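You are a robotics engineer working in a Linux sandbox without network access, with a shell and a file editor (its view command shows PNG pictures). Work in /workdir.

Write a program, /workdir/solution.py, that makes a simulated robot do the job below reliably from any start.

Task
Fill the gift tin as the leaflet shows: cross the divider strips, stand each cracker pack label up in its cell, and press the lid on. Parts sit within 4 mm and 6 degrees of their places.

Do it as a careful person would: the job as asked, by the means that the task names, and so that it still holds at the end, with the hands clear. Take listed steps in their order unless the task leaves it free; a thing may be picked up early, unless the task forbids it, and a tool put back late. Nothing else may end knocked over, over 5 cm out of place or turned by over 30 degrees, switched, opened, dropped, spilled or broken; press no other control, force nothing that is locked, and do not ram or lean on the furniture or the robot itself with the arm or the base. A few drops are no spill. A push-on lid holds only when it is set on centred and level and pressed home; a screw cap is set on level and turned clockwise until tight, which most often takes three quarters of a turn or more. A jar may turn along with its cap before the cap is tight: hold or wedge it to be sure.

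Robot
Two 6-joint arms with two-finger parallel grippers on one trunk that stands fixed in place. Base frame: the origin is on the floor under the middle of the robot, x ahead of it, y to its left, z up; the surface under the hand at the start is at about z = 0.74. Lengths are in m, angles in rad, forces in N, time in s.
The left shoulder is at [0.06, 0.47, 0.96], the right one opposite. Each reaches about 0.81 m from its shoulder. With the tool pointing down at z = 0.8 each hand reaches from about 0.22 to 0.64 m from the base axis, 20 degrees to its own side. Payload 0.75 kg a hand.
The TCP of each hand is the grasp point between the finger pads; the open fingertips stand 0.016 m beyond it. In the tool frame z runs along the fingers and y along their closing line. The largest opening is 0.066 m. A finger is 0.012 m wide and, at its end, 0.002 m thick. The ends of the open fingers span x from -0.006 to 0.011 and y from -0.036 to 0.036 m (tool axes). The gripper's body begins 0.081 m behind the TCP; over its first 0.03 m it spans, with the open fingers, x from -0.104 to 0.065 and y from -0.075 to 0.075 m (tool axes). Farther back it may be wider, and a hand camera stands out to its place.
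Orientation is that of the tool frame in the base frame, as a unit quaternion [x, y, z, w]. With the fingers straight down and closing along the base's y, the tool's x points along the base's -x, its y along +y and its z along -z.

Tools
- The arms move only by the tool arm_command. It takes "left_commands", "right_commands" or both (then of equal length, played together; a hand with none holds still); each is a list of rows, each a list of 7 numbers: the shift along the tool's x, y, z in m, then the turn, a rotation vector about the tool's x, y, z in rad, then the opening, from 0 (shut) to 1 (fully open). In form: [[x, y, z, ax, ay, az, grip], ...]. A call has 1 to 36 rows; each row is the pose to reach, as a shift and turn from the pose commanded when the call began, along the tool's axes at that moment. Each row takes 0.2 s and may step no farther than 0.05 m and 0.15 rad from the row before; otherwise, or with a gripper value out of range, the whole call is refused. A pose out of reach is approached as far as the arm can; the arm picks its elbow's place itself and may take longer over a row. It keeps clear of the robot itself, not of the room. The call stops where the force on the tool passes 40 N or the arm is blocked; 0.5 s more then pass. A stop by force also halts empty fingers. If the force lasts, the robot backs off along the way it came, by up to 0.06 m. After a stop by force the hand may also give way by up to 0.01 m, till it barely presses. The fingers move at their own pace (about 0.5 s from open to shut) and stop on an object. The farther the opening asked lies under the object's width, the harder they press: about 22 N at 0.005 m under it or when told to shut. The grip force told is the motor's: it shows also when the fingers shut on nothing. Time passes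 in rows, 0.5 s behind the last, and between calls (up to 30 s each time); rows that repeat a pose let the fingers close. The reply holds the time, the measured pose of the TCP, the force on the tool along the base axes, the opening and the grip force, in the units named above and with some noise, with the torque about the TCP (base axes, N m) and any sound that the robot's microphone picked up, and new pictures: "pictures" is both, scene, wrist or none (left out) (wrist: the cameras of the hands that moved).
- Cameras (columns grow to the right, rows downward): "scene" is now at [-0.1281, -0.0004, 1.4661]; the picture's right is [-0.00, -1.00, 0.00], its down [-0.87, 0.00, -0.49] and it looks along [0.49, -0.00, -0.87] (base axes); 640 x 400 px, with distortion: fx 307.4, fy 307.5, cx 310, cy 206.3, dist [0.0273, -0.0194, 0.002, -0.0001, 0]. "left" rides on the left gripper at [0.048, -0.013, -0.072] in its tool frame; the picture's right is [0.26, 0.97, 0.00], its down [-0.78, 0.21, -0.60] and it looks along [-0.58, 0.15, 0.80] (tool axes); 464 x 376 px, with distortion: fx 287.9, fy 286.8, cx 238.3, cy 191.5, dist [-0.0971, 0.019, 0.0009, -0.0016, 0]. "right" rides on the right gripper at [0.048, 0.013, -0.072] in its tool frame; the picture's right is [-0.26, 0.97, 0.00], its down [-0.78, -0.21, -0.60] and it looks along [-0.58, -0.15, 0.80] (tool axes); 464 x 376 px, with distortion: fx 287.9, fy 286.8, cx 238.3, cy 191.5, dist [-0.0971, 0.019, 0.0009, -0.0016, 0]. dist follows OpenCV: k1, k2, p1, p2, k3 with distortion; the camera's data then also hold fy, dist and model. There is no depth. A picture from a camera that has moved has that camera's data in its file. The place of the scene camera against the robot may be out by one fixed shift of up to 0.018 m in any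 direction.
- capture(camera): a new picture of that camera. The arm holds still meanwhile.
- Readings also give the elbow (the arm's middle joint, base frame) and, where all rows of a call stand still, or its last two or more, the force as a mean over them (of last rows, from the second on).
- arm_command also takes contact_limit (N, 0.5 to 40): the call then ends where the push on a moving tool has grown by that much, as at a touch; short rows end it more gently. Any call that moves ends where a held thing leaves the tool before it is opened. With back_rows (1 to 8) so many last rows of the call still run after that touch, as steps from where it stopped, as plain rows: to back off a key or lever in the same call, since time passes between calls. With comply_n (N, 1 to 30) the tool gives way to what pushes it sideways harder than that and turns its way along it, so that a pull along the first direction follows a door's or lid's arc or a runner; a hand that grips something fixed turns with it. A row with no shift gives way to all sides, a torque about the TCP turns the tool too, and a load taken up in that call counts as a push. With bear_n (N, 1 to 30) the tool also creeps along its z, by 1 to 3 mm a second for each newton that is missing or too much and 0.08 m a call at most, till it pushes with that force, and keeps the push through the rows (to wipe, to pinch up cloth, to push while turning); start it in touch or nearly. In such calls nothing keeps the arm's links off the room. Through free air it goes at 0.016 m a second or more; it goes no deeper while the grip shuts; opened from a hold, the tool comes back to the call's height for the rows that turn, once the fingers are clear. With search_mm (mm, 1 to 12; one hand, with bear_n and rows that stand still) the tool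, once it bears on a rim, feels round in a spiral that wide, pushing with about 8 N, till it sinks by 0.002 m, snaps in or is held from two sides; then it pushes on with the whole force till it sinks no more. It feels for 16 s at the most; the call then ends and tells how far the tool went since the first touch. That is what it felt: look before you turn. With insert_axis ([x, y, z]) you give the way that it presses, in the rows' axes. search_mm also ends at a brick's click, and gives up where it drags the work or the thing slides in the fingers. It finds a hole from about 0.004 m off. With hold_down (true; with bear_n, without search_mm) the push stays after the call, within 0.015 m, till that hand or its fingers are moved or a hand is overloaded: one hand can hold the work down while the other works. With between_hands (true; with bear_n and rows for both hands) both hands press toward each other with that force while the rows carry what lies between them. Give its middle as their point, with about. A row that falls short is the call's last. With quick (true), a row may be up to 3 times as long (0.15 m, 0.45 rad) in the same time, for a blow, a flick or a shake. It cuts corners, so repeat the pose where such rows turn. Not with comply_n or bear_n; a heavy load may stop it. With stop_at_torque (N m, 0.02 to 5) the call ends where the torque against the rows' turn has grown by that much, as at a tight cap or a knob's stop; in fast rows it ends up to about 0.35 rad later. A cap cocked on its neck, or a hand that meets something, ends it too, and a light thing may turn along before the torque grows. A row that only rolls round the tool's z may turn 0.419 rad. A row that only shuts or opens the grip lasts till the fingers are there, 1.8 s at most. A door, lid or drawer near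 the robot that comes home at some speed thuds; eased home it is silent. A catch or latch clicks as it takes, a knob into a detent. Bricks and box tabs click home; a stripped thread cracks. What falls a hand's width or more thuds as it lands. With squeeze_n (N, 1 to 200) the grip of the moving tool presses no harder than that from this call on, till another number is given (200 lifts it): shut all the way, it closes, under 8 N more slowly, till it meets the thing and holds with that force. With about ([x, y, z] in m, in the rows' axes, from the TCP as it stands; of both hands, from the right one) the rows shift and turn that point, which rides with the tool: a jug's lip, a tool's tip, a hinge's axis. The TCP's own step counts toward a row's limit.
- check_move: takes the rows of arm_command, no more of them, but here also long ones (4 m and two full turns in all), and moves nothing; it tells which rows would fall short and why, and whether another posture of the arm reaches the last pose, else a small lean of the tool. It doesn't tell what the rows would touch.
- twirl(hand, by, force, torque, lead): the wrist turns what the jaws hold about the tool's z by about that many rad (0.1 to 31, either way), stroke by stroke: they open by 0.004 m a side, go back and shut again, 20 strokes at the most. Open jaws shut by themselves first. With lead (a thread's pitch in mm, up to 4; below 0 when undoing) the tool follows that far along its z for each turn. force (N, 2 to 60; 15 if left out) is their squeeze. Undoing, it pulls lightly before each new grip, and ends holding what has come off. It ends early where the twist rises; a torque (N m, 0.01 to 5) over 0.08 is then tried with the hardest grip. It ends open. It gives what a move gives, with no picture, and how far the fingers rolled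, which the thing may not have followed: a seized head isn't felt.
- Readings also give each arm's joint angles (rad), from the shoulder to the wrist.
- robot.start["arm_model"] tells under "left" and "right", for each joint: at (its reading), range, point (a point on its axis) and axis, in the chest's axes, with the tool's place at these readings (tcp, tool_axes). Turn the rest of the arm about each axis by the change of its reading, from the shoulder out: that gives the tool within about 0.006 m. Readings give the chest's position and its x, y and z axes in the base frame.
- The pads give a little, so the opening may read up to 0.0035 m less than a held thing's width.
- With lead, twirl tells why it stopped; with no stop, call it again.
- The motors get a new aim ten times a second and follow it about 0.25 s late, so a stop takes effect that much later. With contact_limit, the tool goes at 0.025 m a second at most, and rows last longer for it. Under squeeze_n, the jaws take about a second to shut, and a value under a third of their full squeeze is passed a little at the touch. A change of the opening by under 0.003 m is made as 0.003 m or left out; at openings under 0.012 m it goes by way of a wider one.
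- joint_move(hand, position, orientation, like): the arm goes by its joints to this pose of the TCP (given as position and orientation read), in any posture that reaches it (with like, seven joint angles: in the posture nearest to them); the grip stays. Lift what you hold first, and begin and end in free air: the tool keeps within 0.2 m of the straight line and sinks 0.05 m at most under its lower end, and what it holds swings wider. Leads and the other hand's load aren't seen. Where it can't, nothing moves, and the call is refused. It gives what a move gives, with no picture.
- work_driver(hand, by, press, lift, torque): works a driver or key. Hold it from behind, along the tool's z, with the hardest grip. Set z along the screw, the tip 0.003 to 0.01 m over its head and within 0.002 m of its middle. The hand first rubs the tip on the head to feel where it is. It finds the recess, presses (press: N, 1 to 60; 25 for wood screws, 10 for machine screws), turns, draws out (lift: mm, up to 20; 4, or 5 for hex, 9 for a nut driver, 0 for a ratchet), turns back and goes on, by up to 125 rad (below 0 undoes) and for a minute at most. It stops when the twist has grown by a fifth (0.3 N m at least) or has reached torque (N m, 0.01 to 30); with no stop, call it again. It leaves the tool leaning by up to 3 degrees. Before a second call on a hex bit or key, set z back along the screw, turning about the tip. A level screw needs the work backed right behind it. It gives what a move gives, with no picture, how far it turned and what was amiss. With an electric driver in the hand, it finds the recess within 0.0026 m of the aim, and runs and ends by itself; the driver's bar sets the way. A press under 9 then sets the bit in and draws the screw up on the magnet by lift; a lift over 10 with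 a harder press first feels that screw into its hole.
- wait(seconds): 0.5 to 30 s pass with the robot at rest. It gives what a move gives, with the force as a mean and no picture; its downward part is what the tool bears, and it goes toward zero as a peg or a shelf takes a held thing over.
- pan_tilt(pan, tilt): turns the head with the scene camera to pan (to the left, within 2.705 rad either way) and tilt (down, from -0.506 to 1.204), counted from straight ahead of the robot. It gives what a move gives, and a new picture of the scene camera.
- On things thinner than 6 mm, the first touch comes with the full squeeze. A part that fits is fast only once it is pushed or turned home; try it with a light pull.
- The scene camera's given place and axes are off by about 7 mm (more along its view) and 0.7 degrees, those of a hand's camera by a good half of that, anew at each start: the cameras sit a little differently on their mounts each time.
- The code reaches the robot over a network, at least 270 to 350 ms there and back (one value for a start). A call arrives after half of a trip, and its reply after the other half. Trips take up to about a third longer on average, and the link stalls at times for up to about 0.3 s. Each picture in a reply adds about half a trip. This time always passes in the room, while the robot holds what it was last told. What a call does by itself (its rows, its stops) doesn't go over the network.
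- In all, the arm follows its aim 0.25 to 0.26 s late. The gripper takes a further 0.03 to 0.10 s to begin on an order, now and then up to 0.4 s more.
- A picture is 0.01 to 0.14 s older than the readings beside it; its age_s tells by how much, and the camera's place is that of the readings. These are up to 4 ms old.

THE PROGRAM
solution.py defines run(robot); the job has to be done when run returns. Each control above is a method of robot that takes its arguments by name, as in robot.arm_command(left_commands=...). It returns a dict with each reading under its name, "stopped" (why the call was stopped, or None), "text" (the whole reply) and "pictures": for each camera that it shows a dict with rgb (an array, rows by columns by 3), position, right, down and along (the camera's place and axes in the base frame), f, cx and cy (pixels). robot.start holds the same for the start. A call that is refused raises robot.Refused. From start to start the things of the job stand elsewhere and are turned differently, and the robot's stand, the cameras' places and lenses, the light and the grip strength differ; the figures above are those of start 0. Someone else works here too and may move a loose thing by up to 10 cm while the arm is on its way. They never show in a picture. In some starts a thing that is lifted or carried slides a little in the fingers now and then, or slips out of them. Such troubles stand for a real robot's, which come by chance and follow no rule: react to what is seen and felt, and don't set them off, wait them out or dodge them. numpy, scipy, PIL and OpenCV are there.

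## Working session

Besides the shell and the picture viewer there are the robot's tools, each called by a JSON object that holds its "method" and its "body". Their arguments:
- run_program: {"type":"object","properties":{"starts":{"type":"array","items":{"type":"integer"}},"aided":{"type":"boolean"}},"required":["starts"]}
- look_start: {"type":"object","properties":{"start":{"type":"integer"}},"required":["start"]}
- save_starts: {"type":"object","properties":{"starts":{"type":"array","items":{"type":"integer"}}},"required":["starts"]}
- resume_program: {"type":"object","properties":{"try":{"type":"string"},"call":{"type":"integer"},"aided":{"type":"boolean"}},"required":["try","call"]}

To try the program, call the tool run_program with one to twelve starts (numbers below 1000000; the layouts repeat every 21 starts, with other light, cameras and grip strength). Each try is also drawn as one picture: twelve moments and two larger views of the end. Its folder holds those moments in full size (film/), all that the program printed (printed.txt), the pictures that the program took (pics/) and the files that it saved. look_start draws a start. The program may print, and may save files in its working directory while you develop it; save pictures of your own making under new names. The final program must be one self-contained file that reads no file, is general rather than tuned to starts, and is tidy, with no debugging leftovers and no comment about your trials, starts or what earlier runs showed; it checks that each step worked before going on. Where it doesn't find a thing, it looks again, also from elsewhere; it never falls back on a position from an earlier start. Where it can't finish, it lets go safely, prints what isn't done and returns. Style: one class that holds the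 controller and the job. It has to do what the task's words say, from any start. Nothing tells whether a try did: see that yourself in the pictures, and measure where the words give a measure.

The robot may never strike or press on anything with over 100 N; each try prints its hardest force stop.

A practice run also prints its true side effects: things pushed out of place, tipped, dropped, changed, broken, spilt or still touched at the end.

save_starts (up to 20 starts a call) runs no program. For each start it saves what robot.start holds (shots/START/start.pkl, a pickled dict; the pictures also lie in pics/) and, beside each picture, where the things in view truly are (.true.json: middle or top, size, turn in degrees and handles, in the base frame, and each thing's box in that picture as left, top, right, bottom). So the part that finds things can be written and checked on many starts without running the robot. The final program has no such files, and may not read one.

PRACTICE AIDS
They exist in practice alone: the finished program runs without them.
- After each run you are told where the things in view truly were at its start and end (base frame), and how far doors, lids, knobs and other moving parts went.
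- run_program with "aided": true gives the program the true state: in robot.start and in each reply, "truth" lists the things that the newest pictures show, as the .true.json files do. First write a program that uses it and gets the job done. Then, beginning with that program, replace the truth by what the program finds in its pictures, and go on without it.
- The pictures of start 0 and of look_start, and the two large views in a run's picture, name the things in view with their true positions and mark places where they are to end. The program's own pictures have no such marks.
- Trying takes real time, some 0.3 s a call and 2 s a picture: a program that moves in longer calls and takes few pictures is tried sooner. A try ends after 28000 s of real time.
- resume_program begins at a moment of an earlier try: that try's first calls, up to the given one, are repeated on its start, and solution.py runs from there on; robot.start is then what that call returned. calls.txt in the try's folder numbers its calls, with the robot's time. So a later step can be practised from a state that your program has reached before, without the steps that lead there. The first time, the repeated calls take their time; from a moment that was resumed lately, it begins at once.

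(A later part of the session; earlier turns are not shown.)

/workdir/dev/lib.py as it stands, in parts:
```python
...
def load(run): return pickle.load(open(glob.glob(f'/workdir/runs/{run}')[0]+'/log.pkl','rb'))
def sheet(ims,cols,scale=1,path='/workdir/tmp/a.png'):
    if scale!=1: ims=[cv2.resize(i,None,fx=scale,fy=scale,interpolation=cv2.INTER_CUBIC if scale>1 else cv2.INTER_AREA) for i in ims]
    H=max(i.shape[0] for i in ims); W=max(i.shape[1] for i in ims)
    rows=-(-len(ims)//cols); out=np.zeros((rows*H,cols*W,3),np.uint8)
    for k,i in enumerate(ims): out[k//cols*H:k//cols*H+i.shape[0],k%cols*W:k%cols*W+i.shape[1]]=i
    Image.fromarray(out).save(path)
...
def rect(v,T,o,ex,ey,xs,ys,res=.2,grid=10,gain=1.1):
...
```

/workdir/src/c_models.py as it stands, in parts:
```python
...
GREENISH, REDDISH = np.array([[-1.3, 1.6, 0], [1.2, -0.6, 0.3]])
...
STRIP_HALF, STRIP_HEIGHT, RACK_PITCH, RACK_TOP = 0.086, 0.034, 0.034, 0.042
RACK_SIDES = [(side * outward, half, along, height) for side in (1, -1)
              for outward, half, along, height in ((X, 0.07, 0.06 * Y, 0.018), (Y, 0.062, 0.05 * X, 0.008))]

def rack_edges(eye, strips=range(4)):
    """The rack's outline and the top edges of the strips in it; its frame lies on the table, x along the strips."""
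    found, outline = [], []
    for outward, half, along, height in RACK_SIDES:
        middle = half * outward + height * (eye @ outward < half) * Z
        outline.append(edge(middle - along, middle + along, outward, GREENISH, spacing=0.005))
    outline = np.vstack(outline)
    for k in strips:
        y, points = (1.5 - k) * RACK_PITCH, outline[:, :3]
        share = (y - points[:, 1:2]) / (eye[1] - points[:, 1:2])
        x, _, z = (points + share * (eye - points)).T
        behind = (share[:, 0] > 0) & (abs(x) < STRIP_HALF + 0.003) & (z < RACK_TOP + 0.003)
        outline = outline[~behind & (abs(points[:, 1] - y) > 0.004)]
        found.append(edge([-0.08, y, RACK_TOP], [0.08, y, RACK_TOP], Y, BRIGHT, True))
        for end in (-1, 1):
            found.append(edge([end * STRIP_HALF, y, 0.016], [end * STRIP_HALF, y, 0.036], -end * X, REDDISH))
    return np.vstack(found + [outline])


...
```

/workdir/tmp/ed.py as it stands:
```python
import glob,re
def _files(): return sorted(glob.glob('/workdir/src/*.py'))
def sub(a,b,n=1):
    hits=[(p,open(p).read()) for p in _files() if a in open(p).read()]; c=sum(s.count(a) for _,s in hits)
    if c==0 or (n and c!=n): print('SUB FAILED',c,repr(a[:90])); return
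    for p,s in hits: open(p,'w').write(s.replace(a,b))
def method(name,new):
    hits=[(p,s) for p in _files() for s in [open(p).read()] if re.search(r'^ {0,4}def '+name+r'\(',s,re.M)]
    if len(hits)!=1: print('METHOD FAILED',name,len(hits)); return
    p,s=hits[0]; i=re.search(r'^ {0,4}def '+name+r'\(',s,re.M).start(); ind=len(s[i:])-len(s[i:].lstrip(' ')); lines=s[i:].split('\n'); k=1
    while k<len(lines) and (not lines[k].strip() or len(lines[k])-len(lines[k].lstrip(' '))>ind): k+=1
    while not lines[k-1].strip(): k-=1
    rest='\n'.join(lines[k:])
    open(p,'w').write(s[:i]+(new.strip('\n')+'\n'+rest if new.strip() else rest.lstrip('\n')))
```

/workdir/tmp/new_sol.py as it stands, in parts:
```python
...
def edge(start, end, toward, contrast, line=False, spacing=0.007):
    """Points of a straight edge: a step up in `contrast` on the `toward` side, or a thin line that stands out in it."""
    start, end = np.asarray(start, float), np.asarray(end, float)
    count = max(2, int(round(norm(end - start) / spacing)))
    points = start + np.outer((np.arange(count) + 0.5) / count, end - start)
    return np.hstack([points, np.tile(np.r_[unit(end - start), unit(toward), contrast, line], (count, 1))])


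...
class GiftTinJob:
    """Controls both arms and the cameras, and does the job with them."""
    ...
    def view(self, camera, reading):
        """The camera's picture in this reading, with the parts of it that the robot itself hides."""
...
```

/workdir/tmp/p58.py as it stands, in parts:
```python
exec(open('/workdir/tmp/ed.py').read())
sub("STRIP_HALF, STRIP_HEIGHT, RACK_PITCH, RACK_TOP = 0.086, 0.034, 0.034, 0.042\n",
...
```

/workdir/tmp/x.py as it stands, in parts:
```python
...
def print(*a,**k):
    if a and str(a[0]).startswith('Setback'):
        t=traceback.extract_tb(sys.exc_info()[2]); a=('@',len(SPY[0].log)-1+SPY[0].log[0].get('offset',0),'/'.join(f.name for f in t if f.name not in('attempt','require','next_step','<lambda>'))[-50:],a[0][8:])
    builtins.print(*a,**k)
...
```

```bash
cd /workdir; sed -n 330,640p src/f_job.py; cat src/g_work.py src/z_run.py
```

```text
        """Finds out which strips have their slots up."""
        middle = carry(self.place("rack"), RACK_TOP * Z)
        self.swing(hand, self.viewpoint(hand, middle, Z, 0.2, None, self.other_hand(hand)))
        require(any(self.see(view, "rack", self.rack_model()) and self.read_slots(view)
                    for view in self.views_of(hand, middle, 0.2)), "the strips can't be told apart")
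        self.park(hand)

    def clear_rack(self):
        """Sets aside the packs that stand close to the rack."""
        for pack in list(self.packs):
            if (np.abs(carry(inv(self.place("rack")), pack.top)[:2]) - RACK_HALF).max() < 0.048:
                self.set_aside(pack, [self.place("tin")])

    def take_strip(self):
        """Draws the strip for the next seat out of the rack."""
        hand, choices = "right", (self.plan_strips(self.place("tin"), count) for count in (4, 1))
        choice = next((choice for choice in choices if choice.strips), None)
        if choice is None:
            self.clear_rack()
            raise RuntimeError("the next strip is out of reach")
        strip, plan = choice.strips[0], choice.plans[0]
        self.opening[hand] = WIDEST
        self.swing(hand, self.solve(hand, hover(self.strip_pose(strip) @ plan.hold)))
        views = self.views_of(hand, self.strip_pose(strip)[:3, 3], 0.2)
        require(any(self.see(view, "rack", self.rack_model()) for view in views), "the rack isn't where it was")
        pose = self.strip_pose(strip) @ plan.hold
        self.swing(hand, self.solve(hand, hover(pose)))
        self.opening[hand] = plan.opening
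        self.glide(hand, raised(pose, 0.032), tolerance=0.0015)
        self.glide(hand, pose, 0.005, 0.001)
        self.grasp(hand, "strip")
        held = inv(self.tool(hand)) @ self.strip_pose(strip)
        held[1, 3] = 0
        self.load[hand] = Record(kind="strip", pose=held, home=self.strip_pose(strip))
        self.racked.remove(strip)
        self.loosen("rack", 0.002, 0.01)
        self.glide(hand, raised(pose, 0.02), 0.005)
        self.glide(hand, raised(pose, 0.08))

    def watch_tin(self, hand="left", sides=((-0.4, 0.7), (0.6, 0.6), (-0.8, 0.1))):
        """Slanting pictures of the tin from these sides (as for the left hand), clear of the other arm."""
        middle = carry(self.place("tin"), 0.07 * Z)
        for x, y in sides:
            q = self.viewpoint(hand, middle, [x, -SIDE[hand] * y, 1], 0.27, None, self.other_hand(hand))
            if q is not None:
                self.swing(hand, q)
                yield self.picture(hand)
                self.park(hand)

    def see_tin(self, view):
        return self.see(self.behind_loads(view), "tin", self.tin_model())

    def sight_across_strip(self, hand):
        """Measures how the strip lies in the hand, in a picture of its face that also shows the tin."""
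        strip = self.tool(hand) @ self.load[hand].pose
        along, face = strip[:2, 0], strip[:2, 1] * np.sign(strip[:2, 1].sum())
        for view in self.watch_tin("left", (face, face + 0.6 * along, face - 0.6 * along)):
            require(self.see_tin(view), "the tin isn't where it was")
            for slide in (1, 3):
                spread = scatter([0.004 * slide, 0.0003, 0.004 * slide], [0.005, 0.06 * slide, 0.003])
                if self.see_load(whiteness(view), hand, strip_edges, spread):
                    return
        raise RuntimeError("the strip in the hand can't be seen")

    def set_strip(self):
        """Brings the strip in askew, so that its ends pass the rim, turns it straight and slides it down."""
        hand = "right"
        if not self.load[hand]:
            self.take_strip()
        load = self.load[hand]
        plan = self.plan_seat(load.pose, self.seated, self.place("tin"))
        require(plan, "the strip's seat is out of reach")

        def seated(height, askew=0.0, aside=0.0):
            seat = self.place("tin") @ plan.seat
            outward = -np.sign(carry(inv(seat), SHOULDER[hand])[1])
            return seat @ upright([0, outward * aside, height], askew) @ inv(load.pose)

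        for aside in (-0.0004, -0.0014, 0.0006, -0.0024, 0.0016):
            self.swing(hand, self.solve(hand, seated(STRIP_LIFT)))
            self.sight_across_strip(hand)
            self.glide(hand, seated(0.068, plan.askew), 0.008, 0.0015)
            self.glide(hand, seated(0.05, plan.askew), 0.005, 0.001)
            self.glide(hand, seated(0.05), 0.005, free=False)
            self.loosen("tin", 0.002, 0.015)
            require(any(self.see_tin(self.picture(camera)) for camera in (hand, "left")), "the tin isn't where it was")
            self.glide(hand, seated(0.039, 0, aside), 0.003, 0.001)
            if self.work_down(hand, seated(-0.001, 0, aside)):
                break
            for height, askew in ((0.05, 0), (0.05, plan.askew), (STRIP_LIFT, plan.askew)):
                self.glide(hand, seated(height, askew), 0.004, free=False)
            self.loosen("tin", 0.004, 0.04)
        else:
            raise RuntimeError("the strip catches above its seat")
        self.let_go(hand, 0.014)
        self.loosen("tin", 0.002, 0.01)
        self.seated += 1
        self.park(hand)
        require(any(self.see_tin(view) and self.shows_strip(view, self.seated - 1) for view in self.watch_tin()),
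                "the strip isn't in its seat")
        self.park("left")

    def set_pack(self, flavour):
        """Puts a pack of this flavour into a cell, the hardest to reach first, or else brings one nearer."""
        hand = self.holder("pack")
        if hand is None:
            tin, cells = self.place("tin"), self.open_cells(flavour)
            packs = [pack for pack in self.packs if pack.flavour == flavour]
            require(packs, f"no {flavour} pack can be seen")
            plans = [(pack, self.plan_pack(pack.top, cells, HANDS, tin, self.pack_tops(tin, pack))) for pack in packs]
            if not any(plan for _, plan in plans):
                return self.set_aside(min(packs, key=lambda pack: pack.top[0]), [tin])
            pack, plan = max(((pack, plan) for pack, plan in plans if plan), key=lambda entry: entry[1].cost)
            self.take_pack(pack, plan.grip)
            hand = plan.grip.hand
        self.lower_pack(hand)

    def lower_pack(self, hand):
        """Stands the hand's pack in a cell of its flavour and checks that it does."""
        load = self.load[hand]

        def plan():
            tin = self.place("tin")
            drops = [(cell, self.plan_drop(hand, load.pose, self.cell_top(cell, tin), tin, self.pack_tops(tin)))
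                     for cell in self.open_cells(load.flavour)]
            require(any(drop for _, drop in drops), "the pack's cell is out of reach")
            return min(((cell, drop) for cell, drop in drops if drop), key=lambda entry: entry[1].cost)

        def standing(height):
            return raised(upright(self.cell_top(cell, self.place("tin")), drop.heading) @ inv(load.pose), height)

        for _ in range(3):
            (cell, drop), held = plan(), load.pose
            self.swing(hand, self.solve(hand, standing(PACK_LIFT)))
            view = self.check_pack(hand)
            if norm(carry(load.pose, SHAPES["pack"]) - carry(held, SHAPES["pack"]), axis=1).max() < 0.004:
                break
        if not self.see_tin(view):
            other = HANDS[hand == "left"]
            require(any(map(self.see_tin, self.watch_tin(other))), "the tin isn't where it was")
            self.park(other)
        self.glide(hand, standing(0.065), 0.008, 0.0012)
        self.glide(hand, standing(0.04), 0.007, 0.001)
        for height in (0.028, drop.height):
            require(self.sinks_to(hand, standing(height)), "the pack catches above its cell")
        self.settle(hand, standing(drop.height), 0.0008, free=False)
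        self.let_go(hand, PACK_RELEASE)
        self.loosen("tin", 0.001, 0.005)
        views = self.views_of(hand, self.cell_top(cell, self.place("tin")), 0.2)
        require(any(self.shows_pack(view, cell) for view in views), "the pack doesn't stand in its cell")
        self.filled[cell] = load.flavour

    def check_filling(self):
        """Sees to it that all nine packs still stand in their cells."""
        self.park("right")
        unseen = list(self.filled)
        for view in filter(self.see_tin, self.watch_tin("left", ((0, 0.1), (0.5, 0.3), (-0.4, 0.3)))):
            unseen = [cell for cell in unseen if not self.shows_pack(view, cell)]
            if not unseen:
                return self.park("left")
        self.filled = {cell: flavour for cell, flavour in self.filled.items() if cell not in unseen}
        raise RuntimeError("not all packs can be seen in their cells")

    def take_lid(self):
        """Takes the lid off its block by one edge."""
        hand = "right"
        self.opening[hand] = WIDEST
        middle = self.place("lid")[:3, 3]
        self.swing(hand, self.viewpoint(hand, middle, [-0.2, 0, 1], 0.25, 0))
        views = self.views_of(hand, middle, 0.25)
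        require(any(self.see(view, "lid", lid_edges) for view in views), "the lid isn't where it was")
        plan = self.plan_lid(self.place("tin"))
        require(plan, "the lid is out of reach")

        def holding(back=0.0):
            return self.place("lid") @ plan.hold @ shift(-back * Z)

        self.swing(hand, self.solve(hand, raised(holding(0.03), 0.08), plan.near))
        require(self.see(self.picture(hand), "lid", lid_edges, 0.4), "the lid isn't where it was")
        self.block = self.place("lid")
        self.opening[hand] = 0.045
        self.glide(hand, holding(0.025), 0.008)
        self.glide(hand, holding(), 0.004, 0.001)
        self.grasp(hand, "lid")
        self.load[hand] = Record(kind="lid", pose=plan.held, taken=holding())
        self.snapped = False
        for height in (0.03, 0.06, LID_CARRY - holding()[2, 3]):
            self.glide(hand, raised(holding(), height), 0.006)
            require(self.grips(hand, "lid"), "the lid sags in the fingers")

    def return_lid(self, hand):
        """Lays the lid back on its block; one that sags is brought in higher, its far side beyond the block."""
        taken, now = self.load[hand].taken, self.tool(hand)
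        if norm((now - taken)[:2, 3]) > 0.01:
            ahead = 0.035 * unit((self.block - taken)[:3, 3] * [1, 1, 0])
            way = [raised(taken, LID_CARRY - taken[2, 3])]
            if not self.grips(hand, "lid"):
                way = [shift(ahead + height * Z) @ taken for height in (0.17, 0.125)] + way
            self.glide(hand, raised(now, way[0][2, 3] - now[2, 3]), 0.006, free=False)
            for pose in way:
                self.glide(hand, pose, free=False)
        self.glide(hand, taken, 0.004, free=False)
        self.squeeze(hand, 0.045)
        self.load[hand] = None

    def lay_lid(self):
        """Hooks the lid's far side over the rim, draws it back against it and lets the near side down."""
        hand = "right"
        load = self.load[hand]
        plan = self.plan_cover(load.pose, self.joints(hand), self.place("tin"))
        require(plan, "the lid can't be brought over the tin")

        def hooked(overshoot, height):
            return self.place("tin") @ lid_hooked(plan.quarter, plan.slope, overshoot, height) @ inv(load.pose)

        require(any(map(self.see_tin, self.watch_tin())), "the tin isn't where it was")
        self.glide(hand, hooked(0.004, LID_CARRY - hooked(0, 0)[2, 3]), 0.012)
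        for spread in (scatter(0.005, 0.05), scatter(0.002, 0.02)):
            require(self.grips(hand, "lid"), "the lid sags in the fingers")
            require(self.see_load(self.picture("left"), hand, lid_edges, spread), "the lid in the hand can't be seen")
            self.glide(hand, hooked(0.004, 0.022), 0.005, 0.0007)
        self.glide(hand, hooked(0.004, 0.004), 0.002, free=False)
        self.glide(hand, hooked(-0.003, 0.002), 0.002, free=False)
        self.squeeze(hand, 0.026)
        self.load[hand] = None
        away = shift(0.025 * (self.place("tin") @ QUARTERS[plan.quarter])[:3, 0]) @ self.tool(hand)
        self.glide(hand, raised(away, 0.002), 0.003, free=False)
        self.covered = True
        self.loosen("tin", 0.003, 0.02)
        self.glide(hand, raised(away, 0.08))
        self.park(hand)

    def lean(self, hand):
        """Leans down with the fingertips, harder and harder, till a little after the lid is heard to snap."""
        q = self.joints(hand)
        rest, give = self.lead(hand, q, np.zeros(6)), -jacobian(hand, q)[2] / STIFFNESS
        for push in np.arange(12, 70, 5):
            aims = list(np.linspace(self.aim[hand], rest + push * give, 5)[1:])
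            going = self.send(hand, aims + aims[-1:] * 3)
            if not going or self.reading[hand + "_force"][2] > (23 if self.snapped else 33):
                break
        self.send(hand, np.linspace(self.aim[hand], rest, 4)[1:])

    def sight_cover(self):
        """The pose of the lid that lies on the tin, in the tin's frame."""
        for view in self.watch_tin("left", ((0.8, 0.8), (-0.8, 0.8), (0, 0.7))):
            self.see(view, "tin", foot_edges)
            tin = inv(self.camera(view)) @ self.place("tin")
            for guess in (tin @ shift((LID_SEATED + 0.005) * Z), inv(self.camera(view)) @ self.place("lid")):
                fit = fit_model(view, guess, lid_edges, scatter(0.006, 0.04))
                if fit and fit.share > 0.6 and norm((inv(tin) @ fit.pose)[:2, 3]) < 0.08:
                    lid = inv(tin) @ fit.pose
                    return lid @ QUARTERS[round(-yaw_of(lid) / (np.pi / 2)) % 4]
        raise RuntimeError("the lid doesn't lie on the tin")

    def nudge_lid(self, lid):
        """Pushes the lid, which rests on the rim at `lid`, in from the side on which it hangs over and down."""
        rims = [carry(inv(quarter) @ lid @ quarter, LID_HALF * X) for quarter in QUARTERS]
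        side = max(range(4), key=lambda k: rims[k][0] - 0.5 * rims[k][2])
        along = np.clip(-2 * yaw_of(lid), -0.06, 0.06)
        touch = carry(lid @ QUARTERS[side], [LID_HALF + 0.01, along, -0.006])
        tin, outward = self.place("tin"), (self.place("tin") @ QUARTERS[side])[:3, 0]
        travel = max(0, touch @ QUARTERS[side][:3, 0] - LID_HALF - 0.01) + 0.004
        plans = []
        for hand, lean, facing in product(HANDS, (0, 0.25, 0.45, -0.2, -0.35), (1, -1)):
            pose = pinch(tin @ upright(touch, (side + 1 - facing) * np.pi / 2), facing * lean)
            start, end = shift(0.007 * outward) @ pose, shift(-travel * outward) @ pose
            path = self.route(hand, [raised(start, 0.06), start, end], margin=0.05)
            if path is not None and path[:, 4].min() > 0.2 and self.headroom([start], 0.001, 0.009, lid=False) > 0.008:
                cost = max(lean, -3 * lean) + strain(path) + 0.03 * abs(path[0, 5]) + (hand != "left")
                plans.append(Record(cost=cost, hand=hand, start=start, end=end))
        require(plans, "the lid's edge is out of reach")
        plan = min(plans, key=cost_of)
        self.park(HANDS[plan.hand == "left"])
        self.opening[plan.hand] = 0
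        self.swing(plan.hand, self.solve(plan.hand, raised(plan.start, 0.06)))
        self.glide(plan.hand, raised(plan.start, 0.02), 0.008, 0.0015)
        self.glide(plan.hand, plan.start, 0.005, 0.001)
        self.glide(plan.hand, plan.end, 0.0015, free=False)
        self.glide(plan.hand, plan.start, 0.005)
        self.glide(plan.hand, raised(plan.start, 0.06))
        self.loosen("tin", 0.003, 0.02)
        self.opening[plan.hand] = WIDEST
        self.park("right")

    def press_lid(self):
        """Nudges the lid till it lies level around the rim, then presses it home."""
        def lies_level(lid):
            return lid[2, 3] < LID_SEATED + 0.0035 and norm(lid[2, :2]) < 0.03

        hand, lid = "left", self.sight_cover()
        for _ in range(6):
            if not lies_level(lid):
                self.nudge_lid(lid)
                lid = self.sight_cover()
        require(lies_level(lid), "the lid rests on the rim")
        middle = carry(self.place("tin"), [*lid[:2, 3], LID_SEATED + 0.007])
        poses = (pinch(upright(middle, heading), 0) for heading in np.arange(8) * np.pi / 4)
        pose = min(poses, key=lambda pose: np.inf if (q := self.solve(hand, pose, margin=0.1)) is None else abs(q[5]))
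        self.opening[hand] = 0
        self.swing(hand, self.solve(hand, raised(pose, 0.05)))
        self.glide(hand, raised(pose, 0.012), 0.006, 0.002)
        self.glide(hand, raised(pose, -0.004), 0.002, free=False)
        self.lean(hand)
        self.glide(hand, raised(pose, 0.06))
        self.opening[hand] = WIDEST
        require(self.snapped and lies_level(self.sight_cover()), "the lid isn't home")
        self.closed = True

    # The job as a whole.

    def wake(self):
        """Takes both arms from where they start to their resting places and turns the head to the bench."""
        for hand in HANDS:
            self.view(hand, self.reading)
        self.call("pan_tilt", pan=0, tilt=1.0)
        for hand in HANDS:
            self.jump(hand, self.parking(hand))

    def withdraw(self, hand):
        """Takes the hand straight up and out of the way. It keeps a pack or a strip, but lays the lid back."""
        if self.load[hand]:
            self.send(hand, [self.aim[hand]] * 7)
            if self.reading[hand + "_opening"] < SHUT:
                self.load[hand] = None
            elif self.load[hand].kind == "lid":
                self.return_lid(hand)
        if not self.load[hand] and self.opening[hand] == 0:
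            self.squeeze(hand, min(WIDEST, self.reading[hand + "_opening"] + 0.012))
        lack = 0.01 - self.altitude(self.tool(hand), self.body(hand))
        if lack > 0 and not self.load[hand] and self.tool(hand)[2, 2] > -0.5:
            self.glide(hand, self.tool(hand) @ shift(-0.03 * Z), 0.005, free=False)
        if lack > 0:
            inward = unit((SHOULDER[hand] - self.tool(hand)[:3, 3]) * [1, 1, 0])
            goals = (shift(lack * (Z + slope * inward)) @ self.tool(hand) for slope in (0, 0.3, -0.3, 0.8))
            goal = next((goal for goal in goals if self.solve(hand, goal, self.joints(hand)) is not None), None)
            if goal is not None:
                self.glide(hand, goal, 0.006, free=False)
        if not self.load[hand]:
            self.opening[hand] = WIDEST
        self.park(hand)

    def withdraw_both(self, put_back=()):
        """Takes both hands out of the way; loads of the kinds in `put_back` go back to where they were taken."""
        for hand in sorted(HANDS, key=lambda hand: (hand != "left" or not self.holder("lid"), -self.tool(hand)[2, 3])):
            self.withdraw(hand)
        for hand in filter(None, map(self.holder, put_back)):
            self.set_down(hand, self.load[hand].home)
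            self.park(hand)

    def take_stock(self):
        """Finds all things anew, and stands up the packs that have fallen."""
        self.look_over()
        while stray := next(filter(None, map(self.find_stray, self.wanting())), None):
            for _ in range(4):
                if stray and not self.stands_on_table(stray):
                    stray = self.right_stray(stray)
            require(stray and self.stands_on_table(stray), "a fallen pack won't stand up")
            self.packs.append(Record(flavour=stray.flavour, top=np.r_[stray.pose[:2, 3], TABLE + PACK_HEIGHT]))

    def next_step(self):
        """Does the next step of the leaflet."""
        flavour = next((flavour for flavour in CELLS if self.open_cells(flavour)), None)
        if self.seated < 4:
            self.bring_tin(["strip", "strips", "packs", "lid"])
            self.set_strip()
        elif flavour:
            self.bring_tin(["packs", "lid"])
            self.set_pack(flavour)
        elif self.covered:
            self.press_lid()
        else:
            self.bring_tin(["lid"])
            self.check_filling()
            self.take_lid()
            self.lay_lid()

    def undone(self):
        """The parts of the job that are still to do."""
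        return ([f"divider strip {seat + 1}" for seat in range(self.seated, 4)]
                + [f"a {flavour} pack" for flavour in CELLS for _ in self.open_cells(flavour)]
                + ["laying the lid on"] * (not self.covered) + ["pressing the lid home"] * (not self.closed))

    def attempt(self, *steps):
        """Runs the steps one after the other; tells whether they all went well."""
        try:
            for step in steps:
                step()
        except (RuntimeError, self.robot.Refused) as setback:
            print(f"Setback: {setback}.")
            return False
        return True

    def work(self):
        """Goes through the job, starting afresh from what is seen after each setback."""
        going, fewest = self.attempt(self.wake, self.take_stock), np.inf
        while not self.closed and self.setbacks < MOST_SETBACKS:
            if len(self.undone()) < fewest:
                fewest, self.setbacks = len(self.undone()), 0
            if going:
                going = self.attempt(self.next_step)
            else:
                self.setbacks += 1
                going = self.attempt(lambda: self.withdraw_both(["pack"] * (self.setbacks > 1)), self.take_stock)
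        any(self.attempt(lambda: self.withdraw_both(["pack", "strip"])) for _ in range(3))
        print("The tin is filled and closed." if self.closed else f"Not done: {', '.join(self.undone())}.")


def run(robot):
    GiftTinJob(robot).work()
```

```bash
cd /workdir; cat dev/lib.py; python3 - <<'E'
import pickle
L=pickle.load(open('/workdir/runs/'+sorted(__import__('os').listdir('/workdir/runs'))[-1]+'/log.pkl','rb'))
for t in L[0]['o']['truth']: print(t)
E
ls runs | tail -25
```

```text
import sys,pickle,glob,numpy as np,cv2
from PIL import Image
exec(compile(''.join(open(f).read() for f in sorted(glob.glob('/workdir/src/[a-y]*.py'))),'/workdir/solution.py','exec'))
np.set_printoptions(linewidth=200,suppress=True,precision=2)
def load(run): return pickle.load(open(glob.glob(f'/workdir/runs/{run}')[0]+'/log.pkl','rb'))
def sheet(ims,cols,scale=1,path='/workdir/tmp/a.png'):
    if scale!=1: ims=[cv2.resize(i,None,fx=scale,fy=scale,interpolation=cv2.INTER_CUBIC if scale>1 else cv2.INTER_AREA) for i in ims]
    H=max(i.shape[0] for i in ims); W=max(i.shape[1] for i in ims)
    rows=-(-len(ims)//cols); out=np.zeros((rows*H,cols*W,3),np.uint8)
    for k,i in enumerate(ims): out[k//cols*H:k//cols*H+i.shape[0],k%cols*W:k%cols*W+i.shape[1]]=i
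    Image.fromarray(out).save(path)
def pics(L): return [(e['tag'],c,p,e) for e in L for c,p in (e['o'].get('pictures') or {}).items()]
def draw(v,T,P,im=None,col=(255,0,0),sc=1,r=12):
    if im is None: im=cv2.resize(v.rgb.astype(np.uint8),None,fx=sc,fy=sc,interpolation=cv2.INTER_CUBIC)
    Q=carry(T,P); uv=project(v,Q)
    for (u,w),q in zip(uv,Q):
        if q[2]>0.005 and abs(u)<2000 and abs(w)<2000: cv2.circle(im,(int(((u+.5)*sc-.5)*16),int(((w+.5)*sc-.5)*16)),r,col,-1,cv2.LINE_AA,4)
    return im
def drawfit(v,f,sc=1,txt='',im=None):
    if f is None: return cv2.resize(v.rgb.astype(np.uint8),None,fx=sc,fy=sc)
    im=draw(v,f.pose,f.edges[f.hits,:3],im,(0,255,0),sc); draw(v,f.pose,f.edges[~f.hits,:3],im,(255,0,0),sc); cv2.putText(im,txt,(3,12),0,.45,(255,0,0),1); return im
def readpose(o,h): return frame(Rotation.from_quat(o[h+'_orientation']).as_matrix(),o[h+'_position'])
def readq(o,h): return np.delete(o[h+'_joint angles'],2)
def calib(v,h,w):
    N=camera_mount(h); A=adjoint(N); S=A@np.diag(np.array([.004]*3+[.005]*3)**2)@A.T
    return fit_model(v,inv(N),lambda eye:finger_edges(w),S)

def rect(v,T,o,ex,ey,xs,ys,res=.2,grid=10,gain=1.1):
    x=np.arange(*xs,res); y=np.arange(*ys,res)[::-1]
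    P=(np.array(o)+x[None,:,None]*np.array(ex)+y[:,None,None]*np.array(ey))/1000
    uv=project(v,carry(T,P)).astype(np.float32)
    im=np.clip(cv2.remap(v.rgb,uv[...,0],uv[...,1],cv2.INTER_CUBIC)*gain,0,255).astype(np.uint8)
    for g in range(int(np.ceil(xs[0]/grid))*grid,int(xs[1]),grid):
        u=int(round((g-xs[0])/res)); im[::6,u]=(255,0,0); cv2.putText(im,str(g),(u+1,10),0,.35,(0,0,255))
    for g in range(int(np.ceil(ys[0]/grid))*grid,int(ys[1]),grid):
        u=len(y)-1-int(round((g-ys[0])/res)); im[u,::6]=(255,0,0); cv2.putText(im,str(g),(0,u-1),0,.35,(0,0,255))
    return im

import json
def truth_of(s):
    out=[]
    for k in (s,s+21,s-21):
      for c in ('scene','left','right'):
        try: T=json.load(open(f'/workdir/shots/{k}/pics/000_{c}.true.json'))['things']
        except FileNotFoundError: continue
        for t in T:
            if not any(u['name']==t['name'] and np.linalg.norm(np.subtract(u['centre'],t['centre']))<.01 for u in out): out.append(t)
    return out
def fake(s=0):
    return GiftTinJob(Record(start=pickle.load(open(f'/workdir/shots/{s}/start.pkl','rb'))))
def job_at(e):
    j=GiftTinJob(Record(start=e['o'])); j.__dict__.update(pickle.loads(e['job'])); return j

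def staged(s):
    j=fake(s); tr=truth_of(s)
    for k,n,z in (('tin','gift',TABLE),('lid','tin lid',.803)):
        t=[t for t in tr if n in t['name']][0]; j.loosen(k,.01,.04,upright([*t['centre'][:2],z],wrap(np.radians(t['yaw']),np.pi/2)))
    t=[t for t in tr if 'divider' in t['name']]; j.loosen('rack',.01,.04,upright([*np.mean([x['centre'] for x in t],0)[:2],TABLE],wrap(np.radians(t[0]['yaw']),np.pi)))
    j.slots_up={0:True,1:True,2:False,3:False}; j.block=j.place("lid"); j.packs=[Record(flavour=t['name'].split()[0],top=np.array([*t['centre'][:2],.794])) for t in tr if 'pack' in t['name']]
    j.bare_table=lambda spot: not(spot[0]>.35 and spot[1]>.36)
    return j
{'name': 'gift tin', 'centre': [0.515, 0.143, 0.772], 'size': [0.179, 0.179, 0.064], 'yaw': -87.0, 'tilt': 0, 'foot_top_z': [0.74, 0.804]}
{'name': 'divider strip', 'centre': [0.411, -0.009, 0.765], 'size': [0.172, 0.034, 0.002], 'yaw': 11.0, 'tilt': 90, 'foot_top_z': [0.748, 0.782]}
{'name': 'divider strip', 'centre': [0.417, -0.042, 0.765], 'size': [0.172, 0.034, 0.002], 'yaw': 11.0, 'tilt': 90, 'foot_top_z': [0.748, 0.782]}
{'name': 'divider strip', 'centre': [0.424, -0.075, 0.765], 'size': [0.172, 0.034, 0.002], 'yaw': 11.0, 'tilt': 90, 'foot_top_z': [0.748, 0.782]}
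{'name': 'divider strip', 'centre': [0.431, -0.108, 0.765], 'size': [0.172, 0.034, 0.002], 'yaw': 11.0, 'tilt': 90, 'foot_top_z': [0.748, 0.782]}
{'name': 'seaweed cracker pack', 'centre': [0.262, 0.151, 0.767], 'size': [0.049, 0.049, 0.054], 'yaw': 26.0, 'tilt': 0, 'foot_top_z': [0.74, 0.794]}
{'name': 'soy cracker pack', 'centre': [0.519, 0.349, 0.767], 'size': [0.049, 0.049, 0.054], 'yaw': -128.0, 'tilt': 0, 'foot_top_z': [0.74, 0.794]}
{'name': 'soy cracker pack', 'centre': [0.568, 0.522, 0.767], 'size': [0.049, 0.049, 0.054], 'yaw': -141.0, 'tilt': 0, 'foot_top_z': [0.74, 0.794]}
{'name': 'soy cracker pack', 'centre': [0.615, 0.303, 0.767], 'size': [0.049, 0.049, 0.054], 'yaw': 45.0, 'tilt': 0, 'foot_top_z': [0.74, 0.794]}
{'name': 'seaweed cracker pack', 'centre': [0.658, 0.165, 0.767], 'size': [0.049, 0.049, 0.054], 'yaw': 2.0, 'tilt': 0, 'foot_top_z': [0.74, 0.794]}
{'name': 'shrimp cracker pack', 'centre': [0.255, 0.482, 0.767], 'size': [0.049, 0.049, 0.054], 'yaw': -74.0, 'tilt': 0, 'foot_top_z': [0.74, 0.794]}
{'name': 'seaweed cracker pack', 'centre': [0.464, 0.476, 0.767], 'size': [0.049, 0.049, 0.054], 'yaw': -3.0, 'tilt': 0, 'foot_top_z': [0.74, 0.794]}
{'name': 'seaweed cracker pack', 'centre': [0.343, 0.086, 0.767], 'size': [0.049, 0.049, 0.054], 'yaw': 116.0, 'tilt': 0, 'foot_top_z': [0.74, 0.794]}
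{'name': 'soy cracker pack', 'centre': [0.678, 0.464, 0.767], 'size': [0.049, 0.049, 0.054], 'yaw': 143.0, 'tilt': 0, 'foot_top_z': [0.74, 0.794]}
{'name': 'tin lid', 'centre': [0.594, -0.286, 0.794], 'size': [0.186, 0.186, 0.017], 'yaw': -53.0, 'tilt': 0, 'foot_top_z': [0.786, 0.803]}
{'name': 'strip rack', 'centre': [0.421, -0.059, 0.749], 'size': [0.124, 0.14, 0.018], 'yaw': -79.0, 'tilt': 0, 'foot_top_z': [0.74, 0.758]}
041_start100
041_start101
041_start102
041_start103
041_start104
041_start105
041_start106
041_start107
041_start108
041_start109
042_start104
043_start104
044_start102
045_start103
046_start121
047_start111
047_start112
047_start113
047_start114
047_start116
047_start117
047_start118
047_start119
047_start120
047_start121
```

```bash
cd /workdir; cat > tmp/rk2.py <<'E'
exec(open('/workdir/dev/lib.py').read())
ims=[]
for r in sorted(glob.glob('/workdir/runs/'+sys.argv[1])):
    L=pickle.load(open(r+'/log.pkl','rb')); N=pickle.load(open(r+'/notes.pkl','rb')); seen=set()
    class Rb: start=L[0]['o']
    for n in N:
        if n[4]!='rack' or n[0] in seen or n[3]=='scene' or not n[5]: continue
        i=n[0]; seen.add(i); j=GiftTinJob(Rb); j.__dict__.update(pickle.loads(L[i]['job'])); j.reading=L[i]['o']; v=j.view(n[3],L[i]['o'])
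        print(i,inv(n[5].pose)[:3,3]*1000)
        if len(seen) in (1,2): ims.append(cv2.resize(v.rgb.astype(np.uint8),None,fx=2,fy=2,interpolation=cv2.INTER_CUBIC))
sheet(ims[:4],2)
E
python3 tmp/rk2.py '047_start11[26]'
```

```text
19 [ -9.71   5.28 241.65]
102 [-48.79  65.34 194.24]
137 [-46.06  30.93 193.25]
171 [-44.54 -38.82 191.85]
202 [-52.16  -3.07 190.68]
20 [-15.93   3.01 239.76]
99 [-53.96  65.12 186.19]
132 [-54.75  29.12 186.59]
166 [-45.41  -6.51 190.54]
205 [ -54.79 -169.9   194.4 ]
```

View /workdir/tmp/a.png

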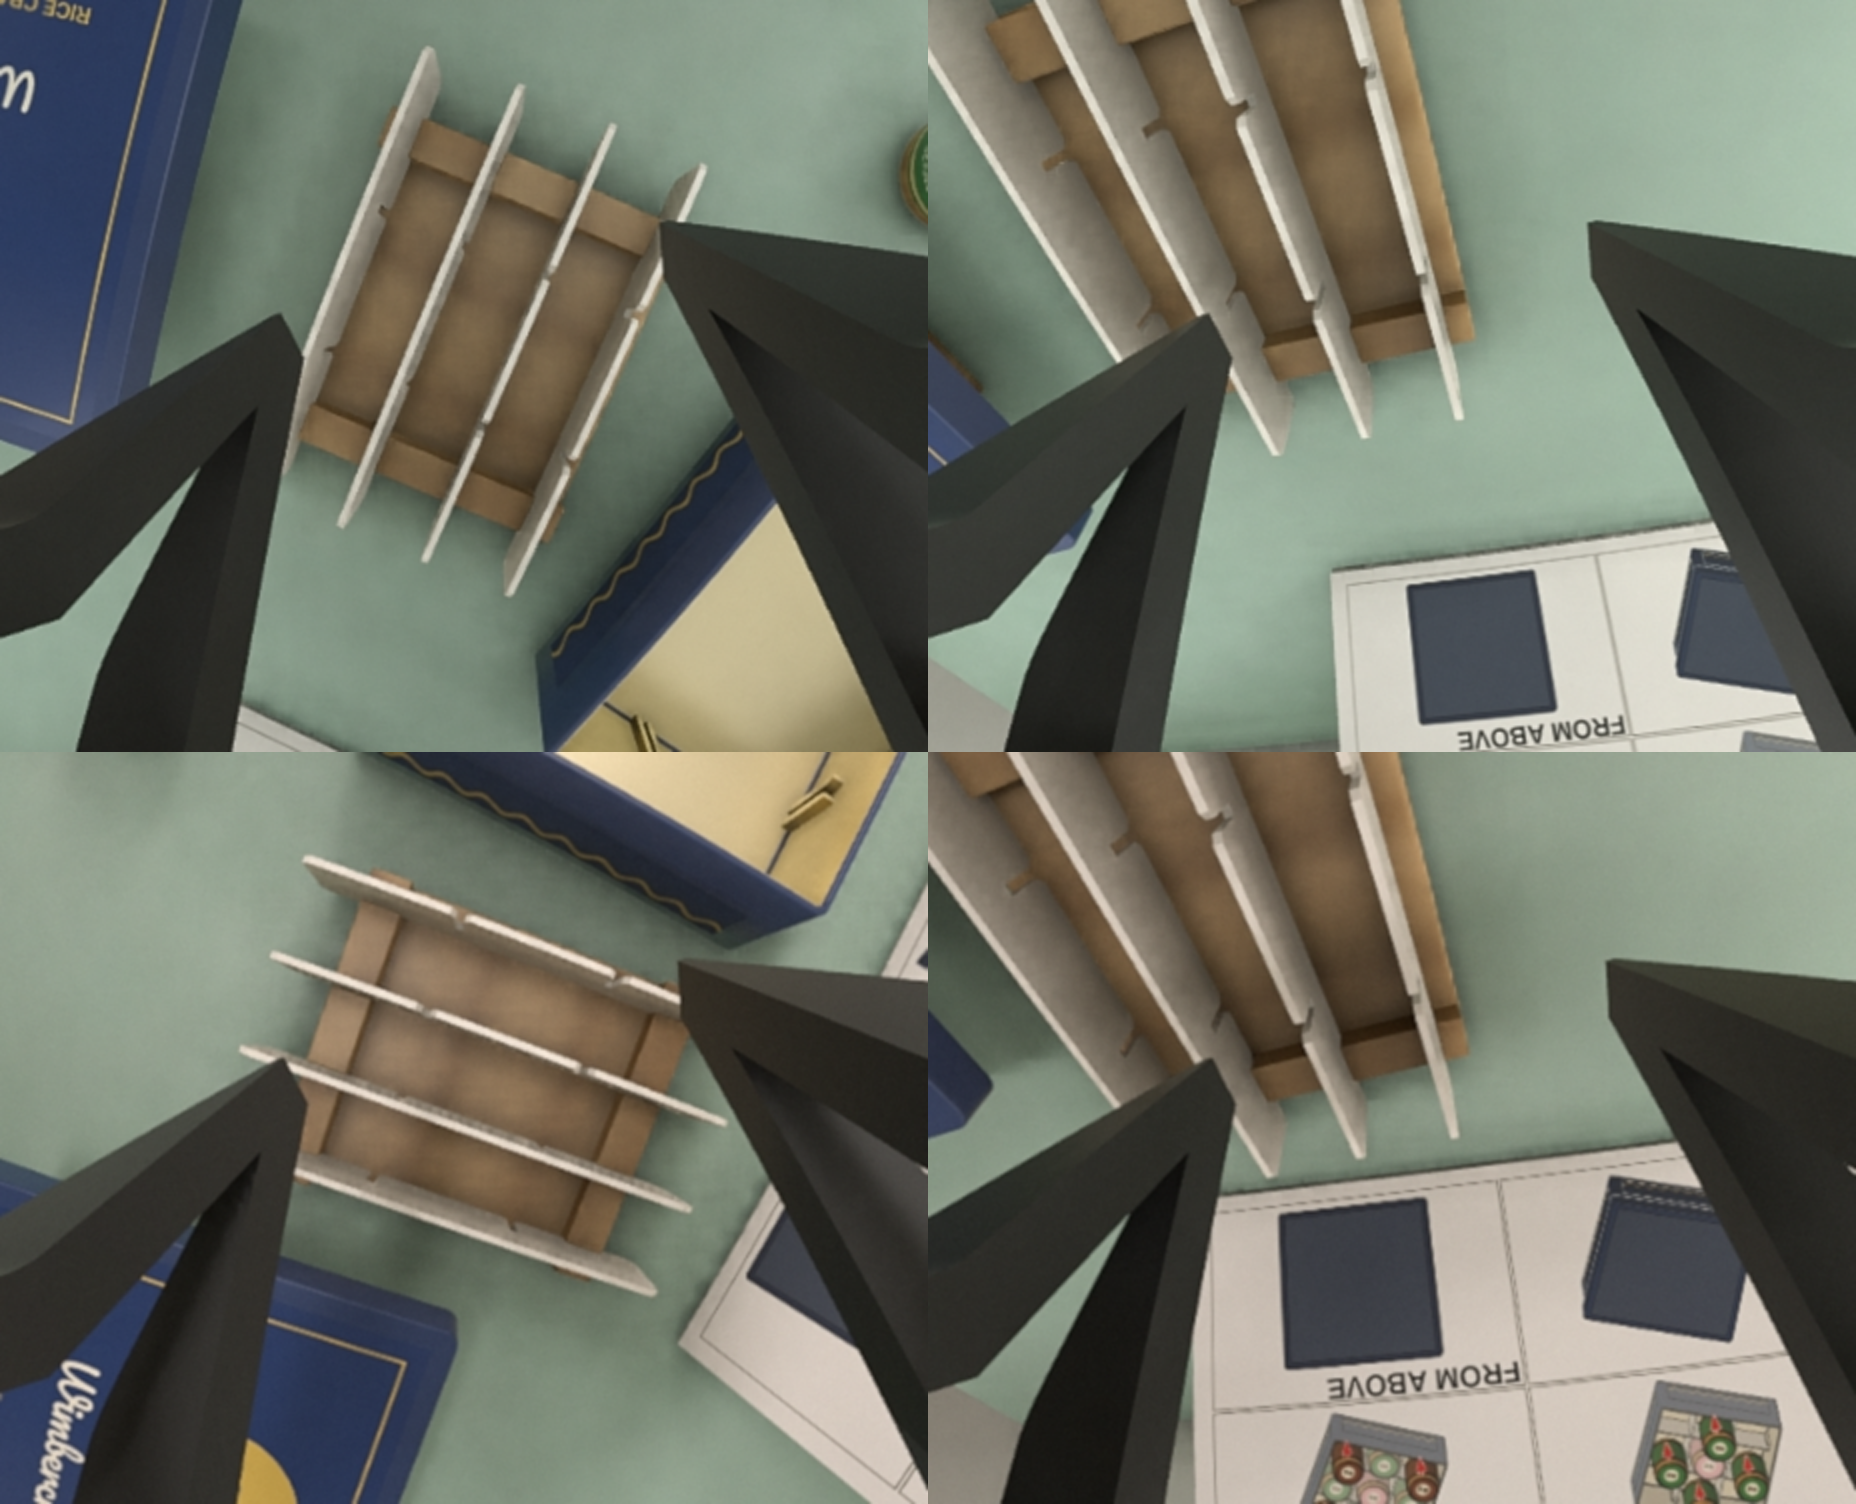

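```bash
cd /workdir; cat > tmp/rk2.py <<'E'
exec(open('/workdir/dev/lib.py').read())
ims=[]
for r in sorted(glob.glob('/workdir/runs/'+sys.argv[1])):
    L=pickle.load(open(r+'/log.pkl','rb')); N=pickle.load(open(r+'/notes.pkl','rb')); seen=set()
    class Rb: start=L[0]['o']
    for n in N:
        if n[4]!='rack' or n[0] in seen or n[3]=='scene' or not n[5]: continue
        i=n[0]; seen.add(i); j=GiftTinJob(Rb); j.__dict__.update(pickle.loads(L[i]['job'])); j.reading=L[i]['o']; v=j.view(n[3],L[i]['o'])
        print(i,inv(n[5].pose)[:3,3]*1000)
        for z in (18,42): ims.append(rect(v,n[5].pose,(0,0,z),X,Y,(-100,100),(-70,70),.25))
        break
sheet(ims[:4],2)
E
python3 tmp/rk2.py '047_start11[26]'
```

```text
19 [ -9.71   5.28 241.65]
20 [-15.93   3.01 239.76]
```

View /workdir/tmp/a.png

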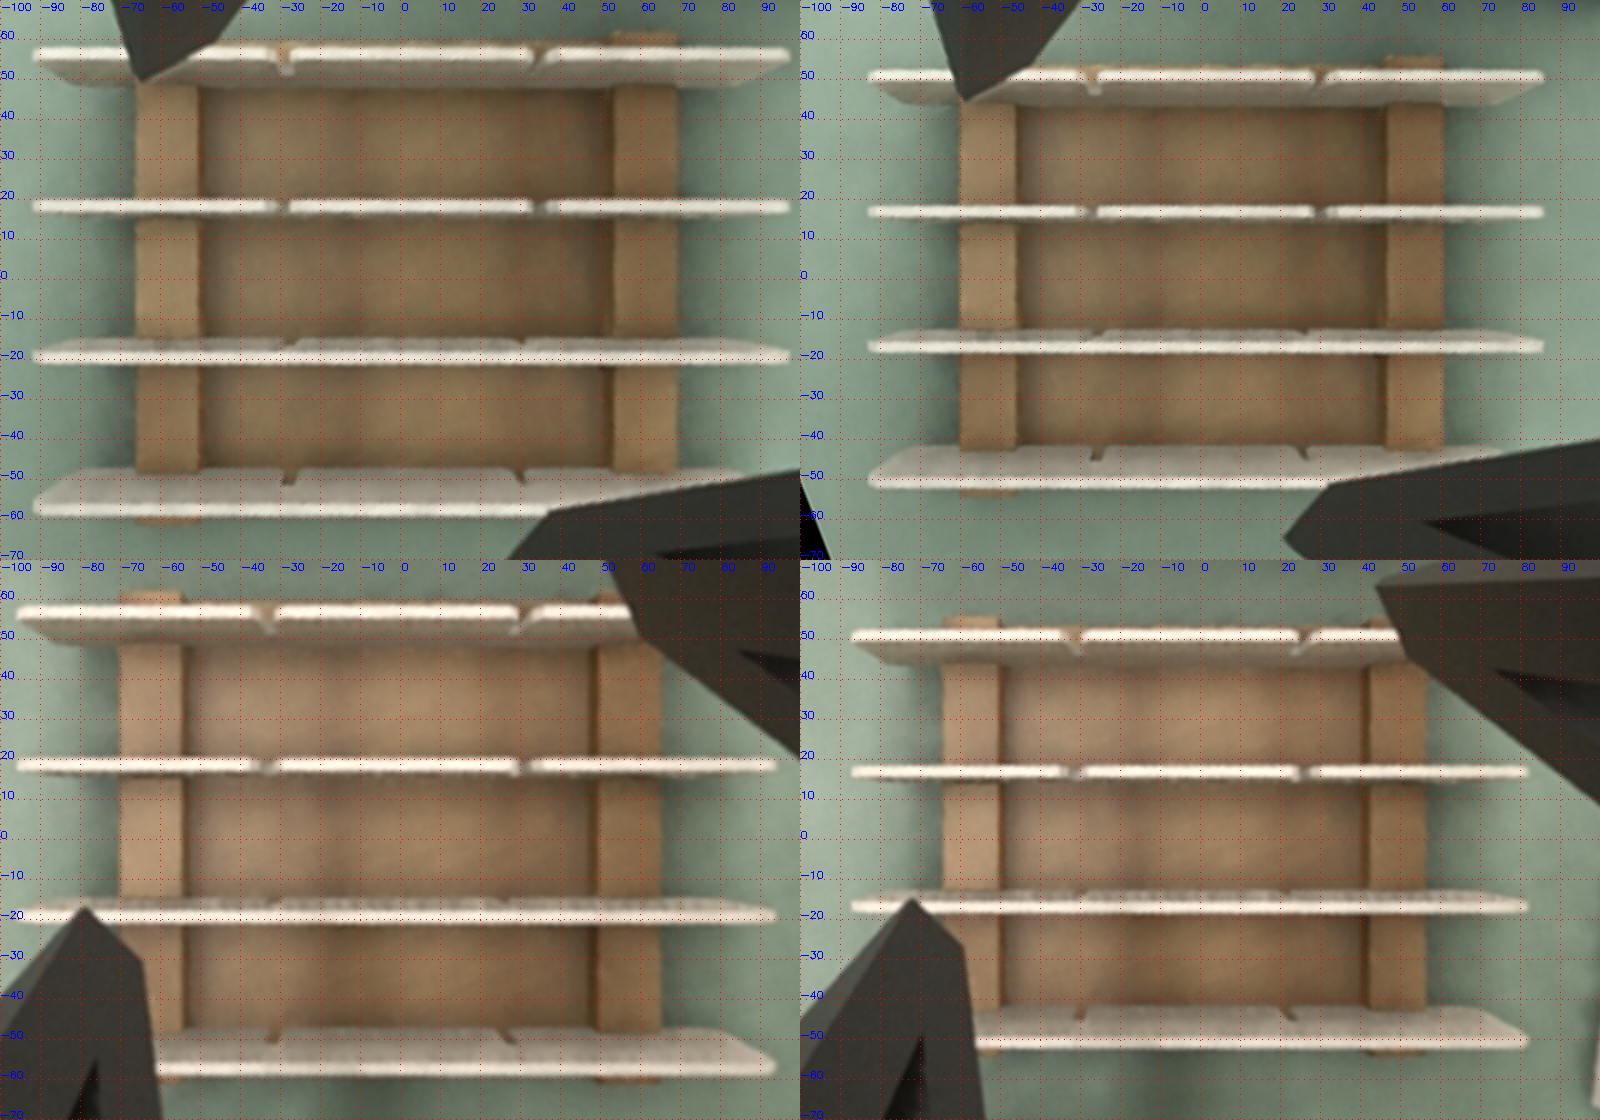

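```bash
cd /workdir; cat > tmp/p59.py <<'E'
exec(open('/workdir/tmp/ed.py').read())
sub("((X, 0.07, 0.06 * Y, 0.018)","((X, 0.068, 0.06 * Y, 0.018)")
sub("""        for end in (-1, 1):
            found.append(edge([end * STRIP_HALF, y, 0.016], [end * STRIP_HALF, y, 0.036], -end * X, REDDISH))
""","")
E
python3 tmp/p59.py; grep -n REDDISH src/*; python3 tmp/rk.py '04[17]_start1??'
```

```text
src/c_models.py:14:GREENISH, REDDISH = np.array([[-1.3, 1.6, 0], [1.2, -0.6, 0.3]])
start100 0.87+8 0.79-2 0.73-4 0.72-3 0.79-3 0.93-7
start101 1.00-3 0.82-2 0.68+5 0.88-2 0.79* 0.99-2 0.87-5
start102 0.99+0 0.87-2 0.96-3 0.93-3 0.94-2 0.99-6
start103 1.00+2 0.84-3 0.92-3 0.97-3 0.85-3 0.99-6
start104 0.87+3 0.86+2 0.76-7 0.74-3 0.76* 0.97-2 0.89* 0.98-2
start105 0.86+2 0.85-2 0.94-3 0.96+3 0.78+4 0.98* 0.97+2
start106 1.00+6 0.83-2 0.92-3 0.82-3 0.82-4 0.92* 0.99-2
start107 0.88+6 0.85-3 0.73* 0.96-2 0.94-2 0.78-3 0.99-6
start108 0.99+2 0.98+1 0.92-2 0.98-3 0.97-4 0.99* 0.98+3
start109 1.00+4 0.87-2 0.90-3 0.94-2 0.76-4 0.96* 0.99-2
start111 0.99+4 0.74-2 0.66-3 0.74* 0.88-2 0.78* 0.83-2 0.76* 0.87-2
start112 0.99+5 0.97+1 0.94-3 0.98-2 0.73+1 0.97-6
start113 1.00+4 0.83-5 0.82+18 0.85+22 0.83+17 0.80* 1.00+23
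start114 0.99+4 0.87-2 0.89-0 0.98-3 0.82-3 0.97* 0.99-2
start116 0.99+1 0.84-3 0.85-3 0.91-3 0.97-4 0.96* 0.89-3
start117 0.92+1 0.87-2 0.95-2 0.98-2 0.79-5 0.97* 0.93-1
start118 1.00+4 0.78+1 0.91-3 0.94-2 0.81-3 0.97-6
start119 0.99+1 0.97-2 0.74-2 0.78-3 0.65-2 0.86* 0.88-3
start120 0.99+1 0.97-2 0.94-2 0.98-3 0.76-2 0.99* 0.98-3
start121 0.88+4 0.87-3 0.88-3 0.97-0 0.67-6 0.98* 0.97-2
```

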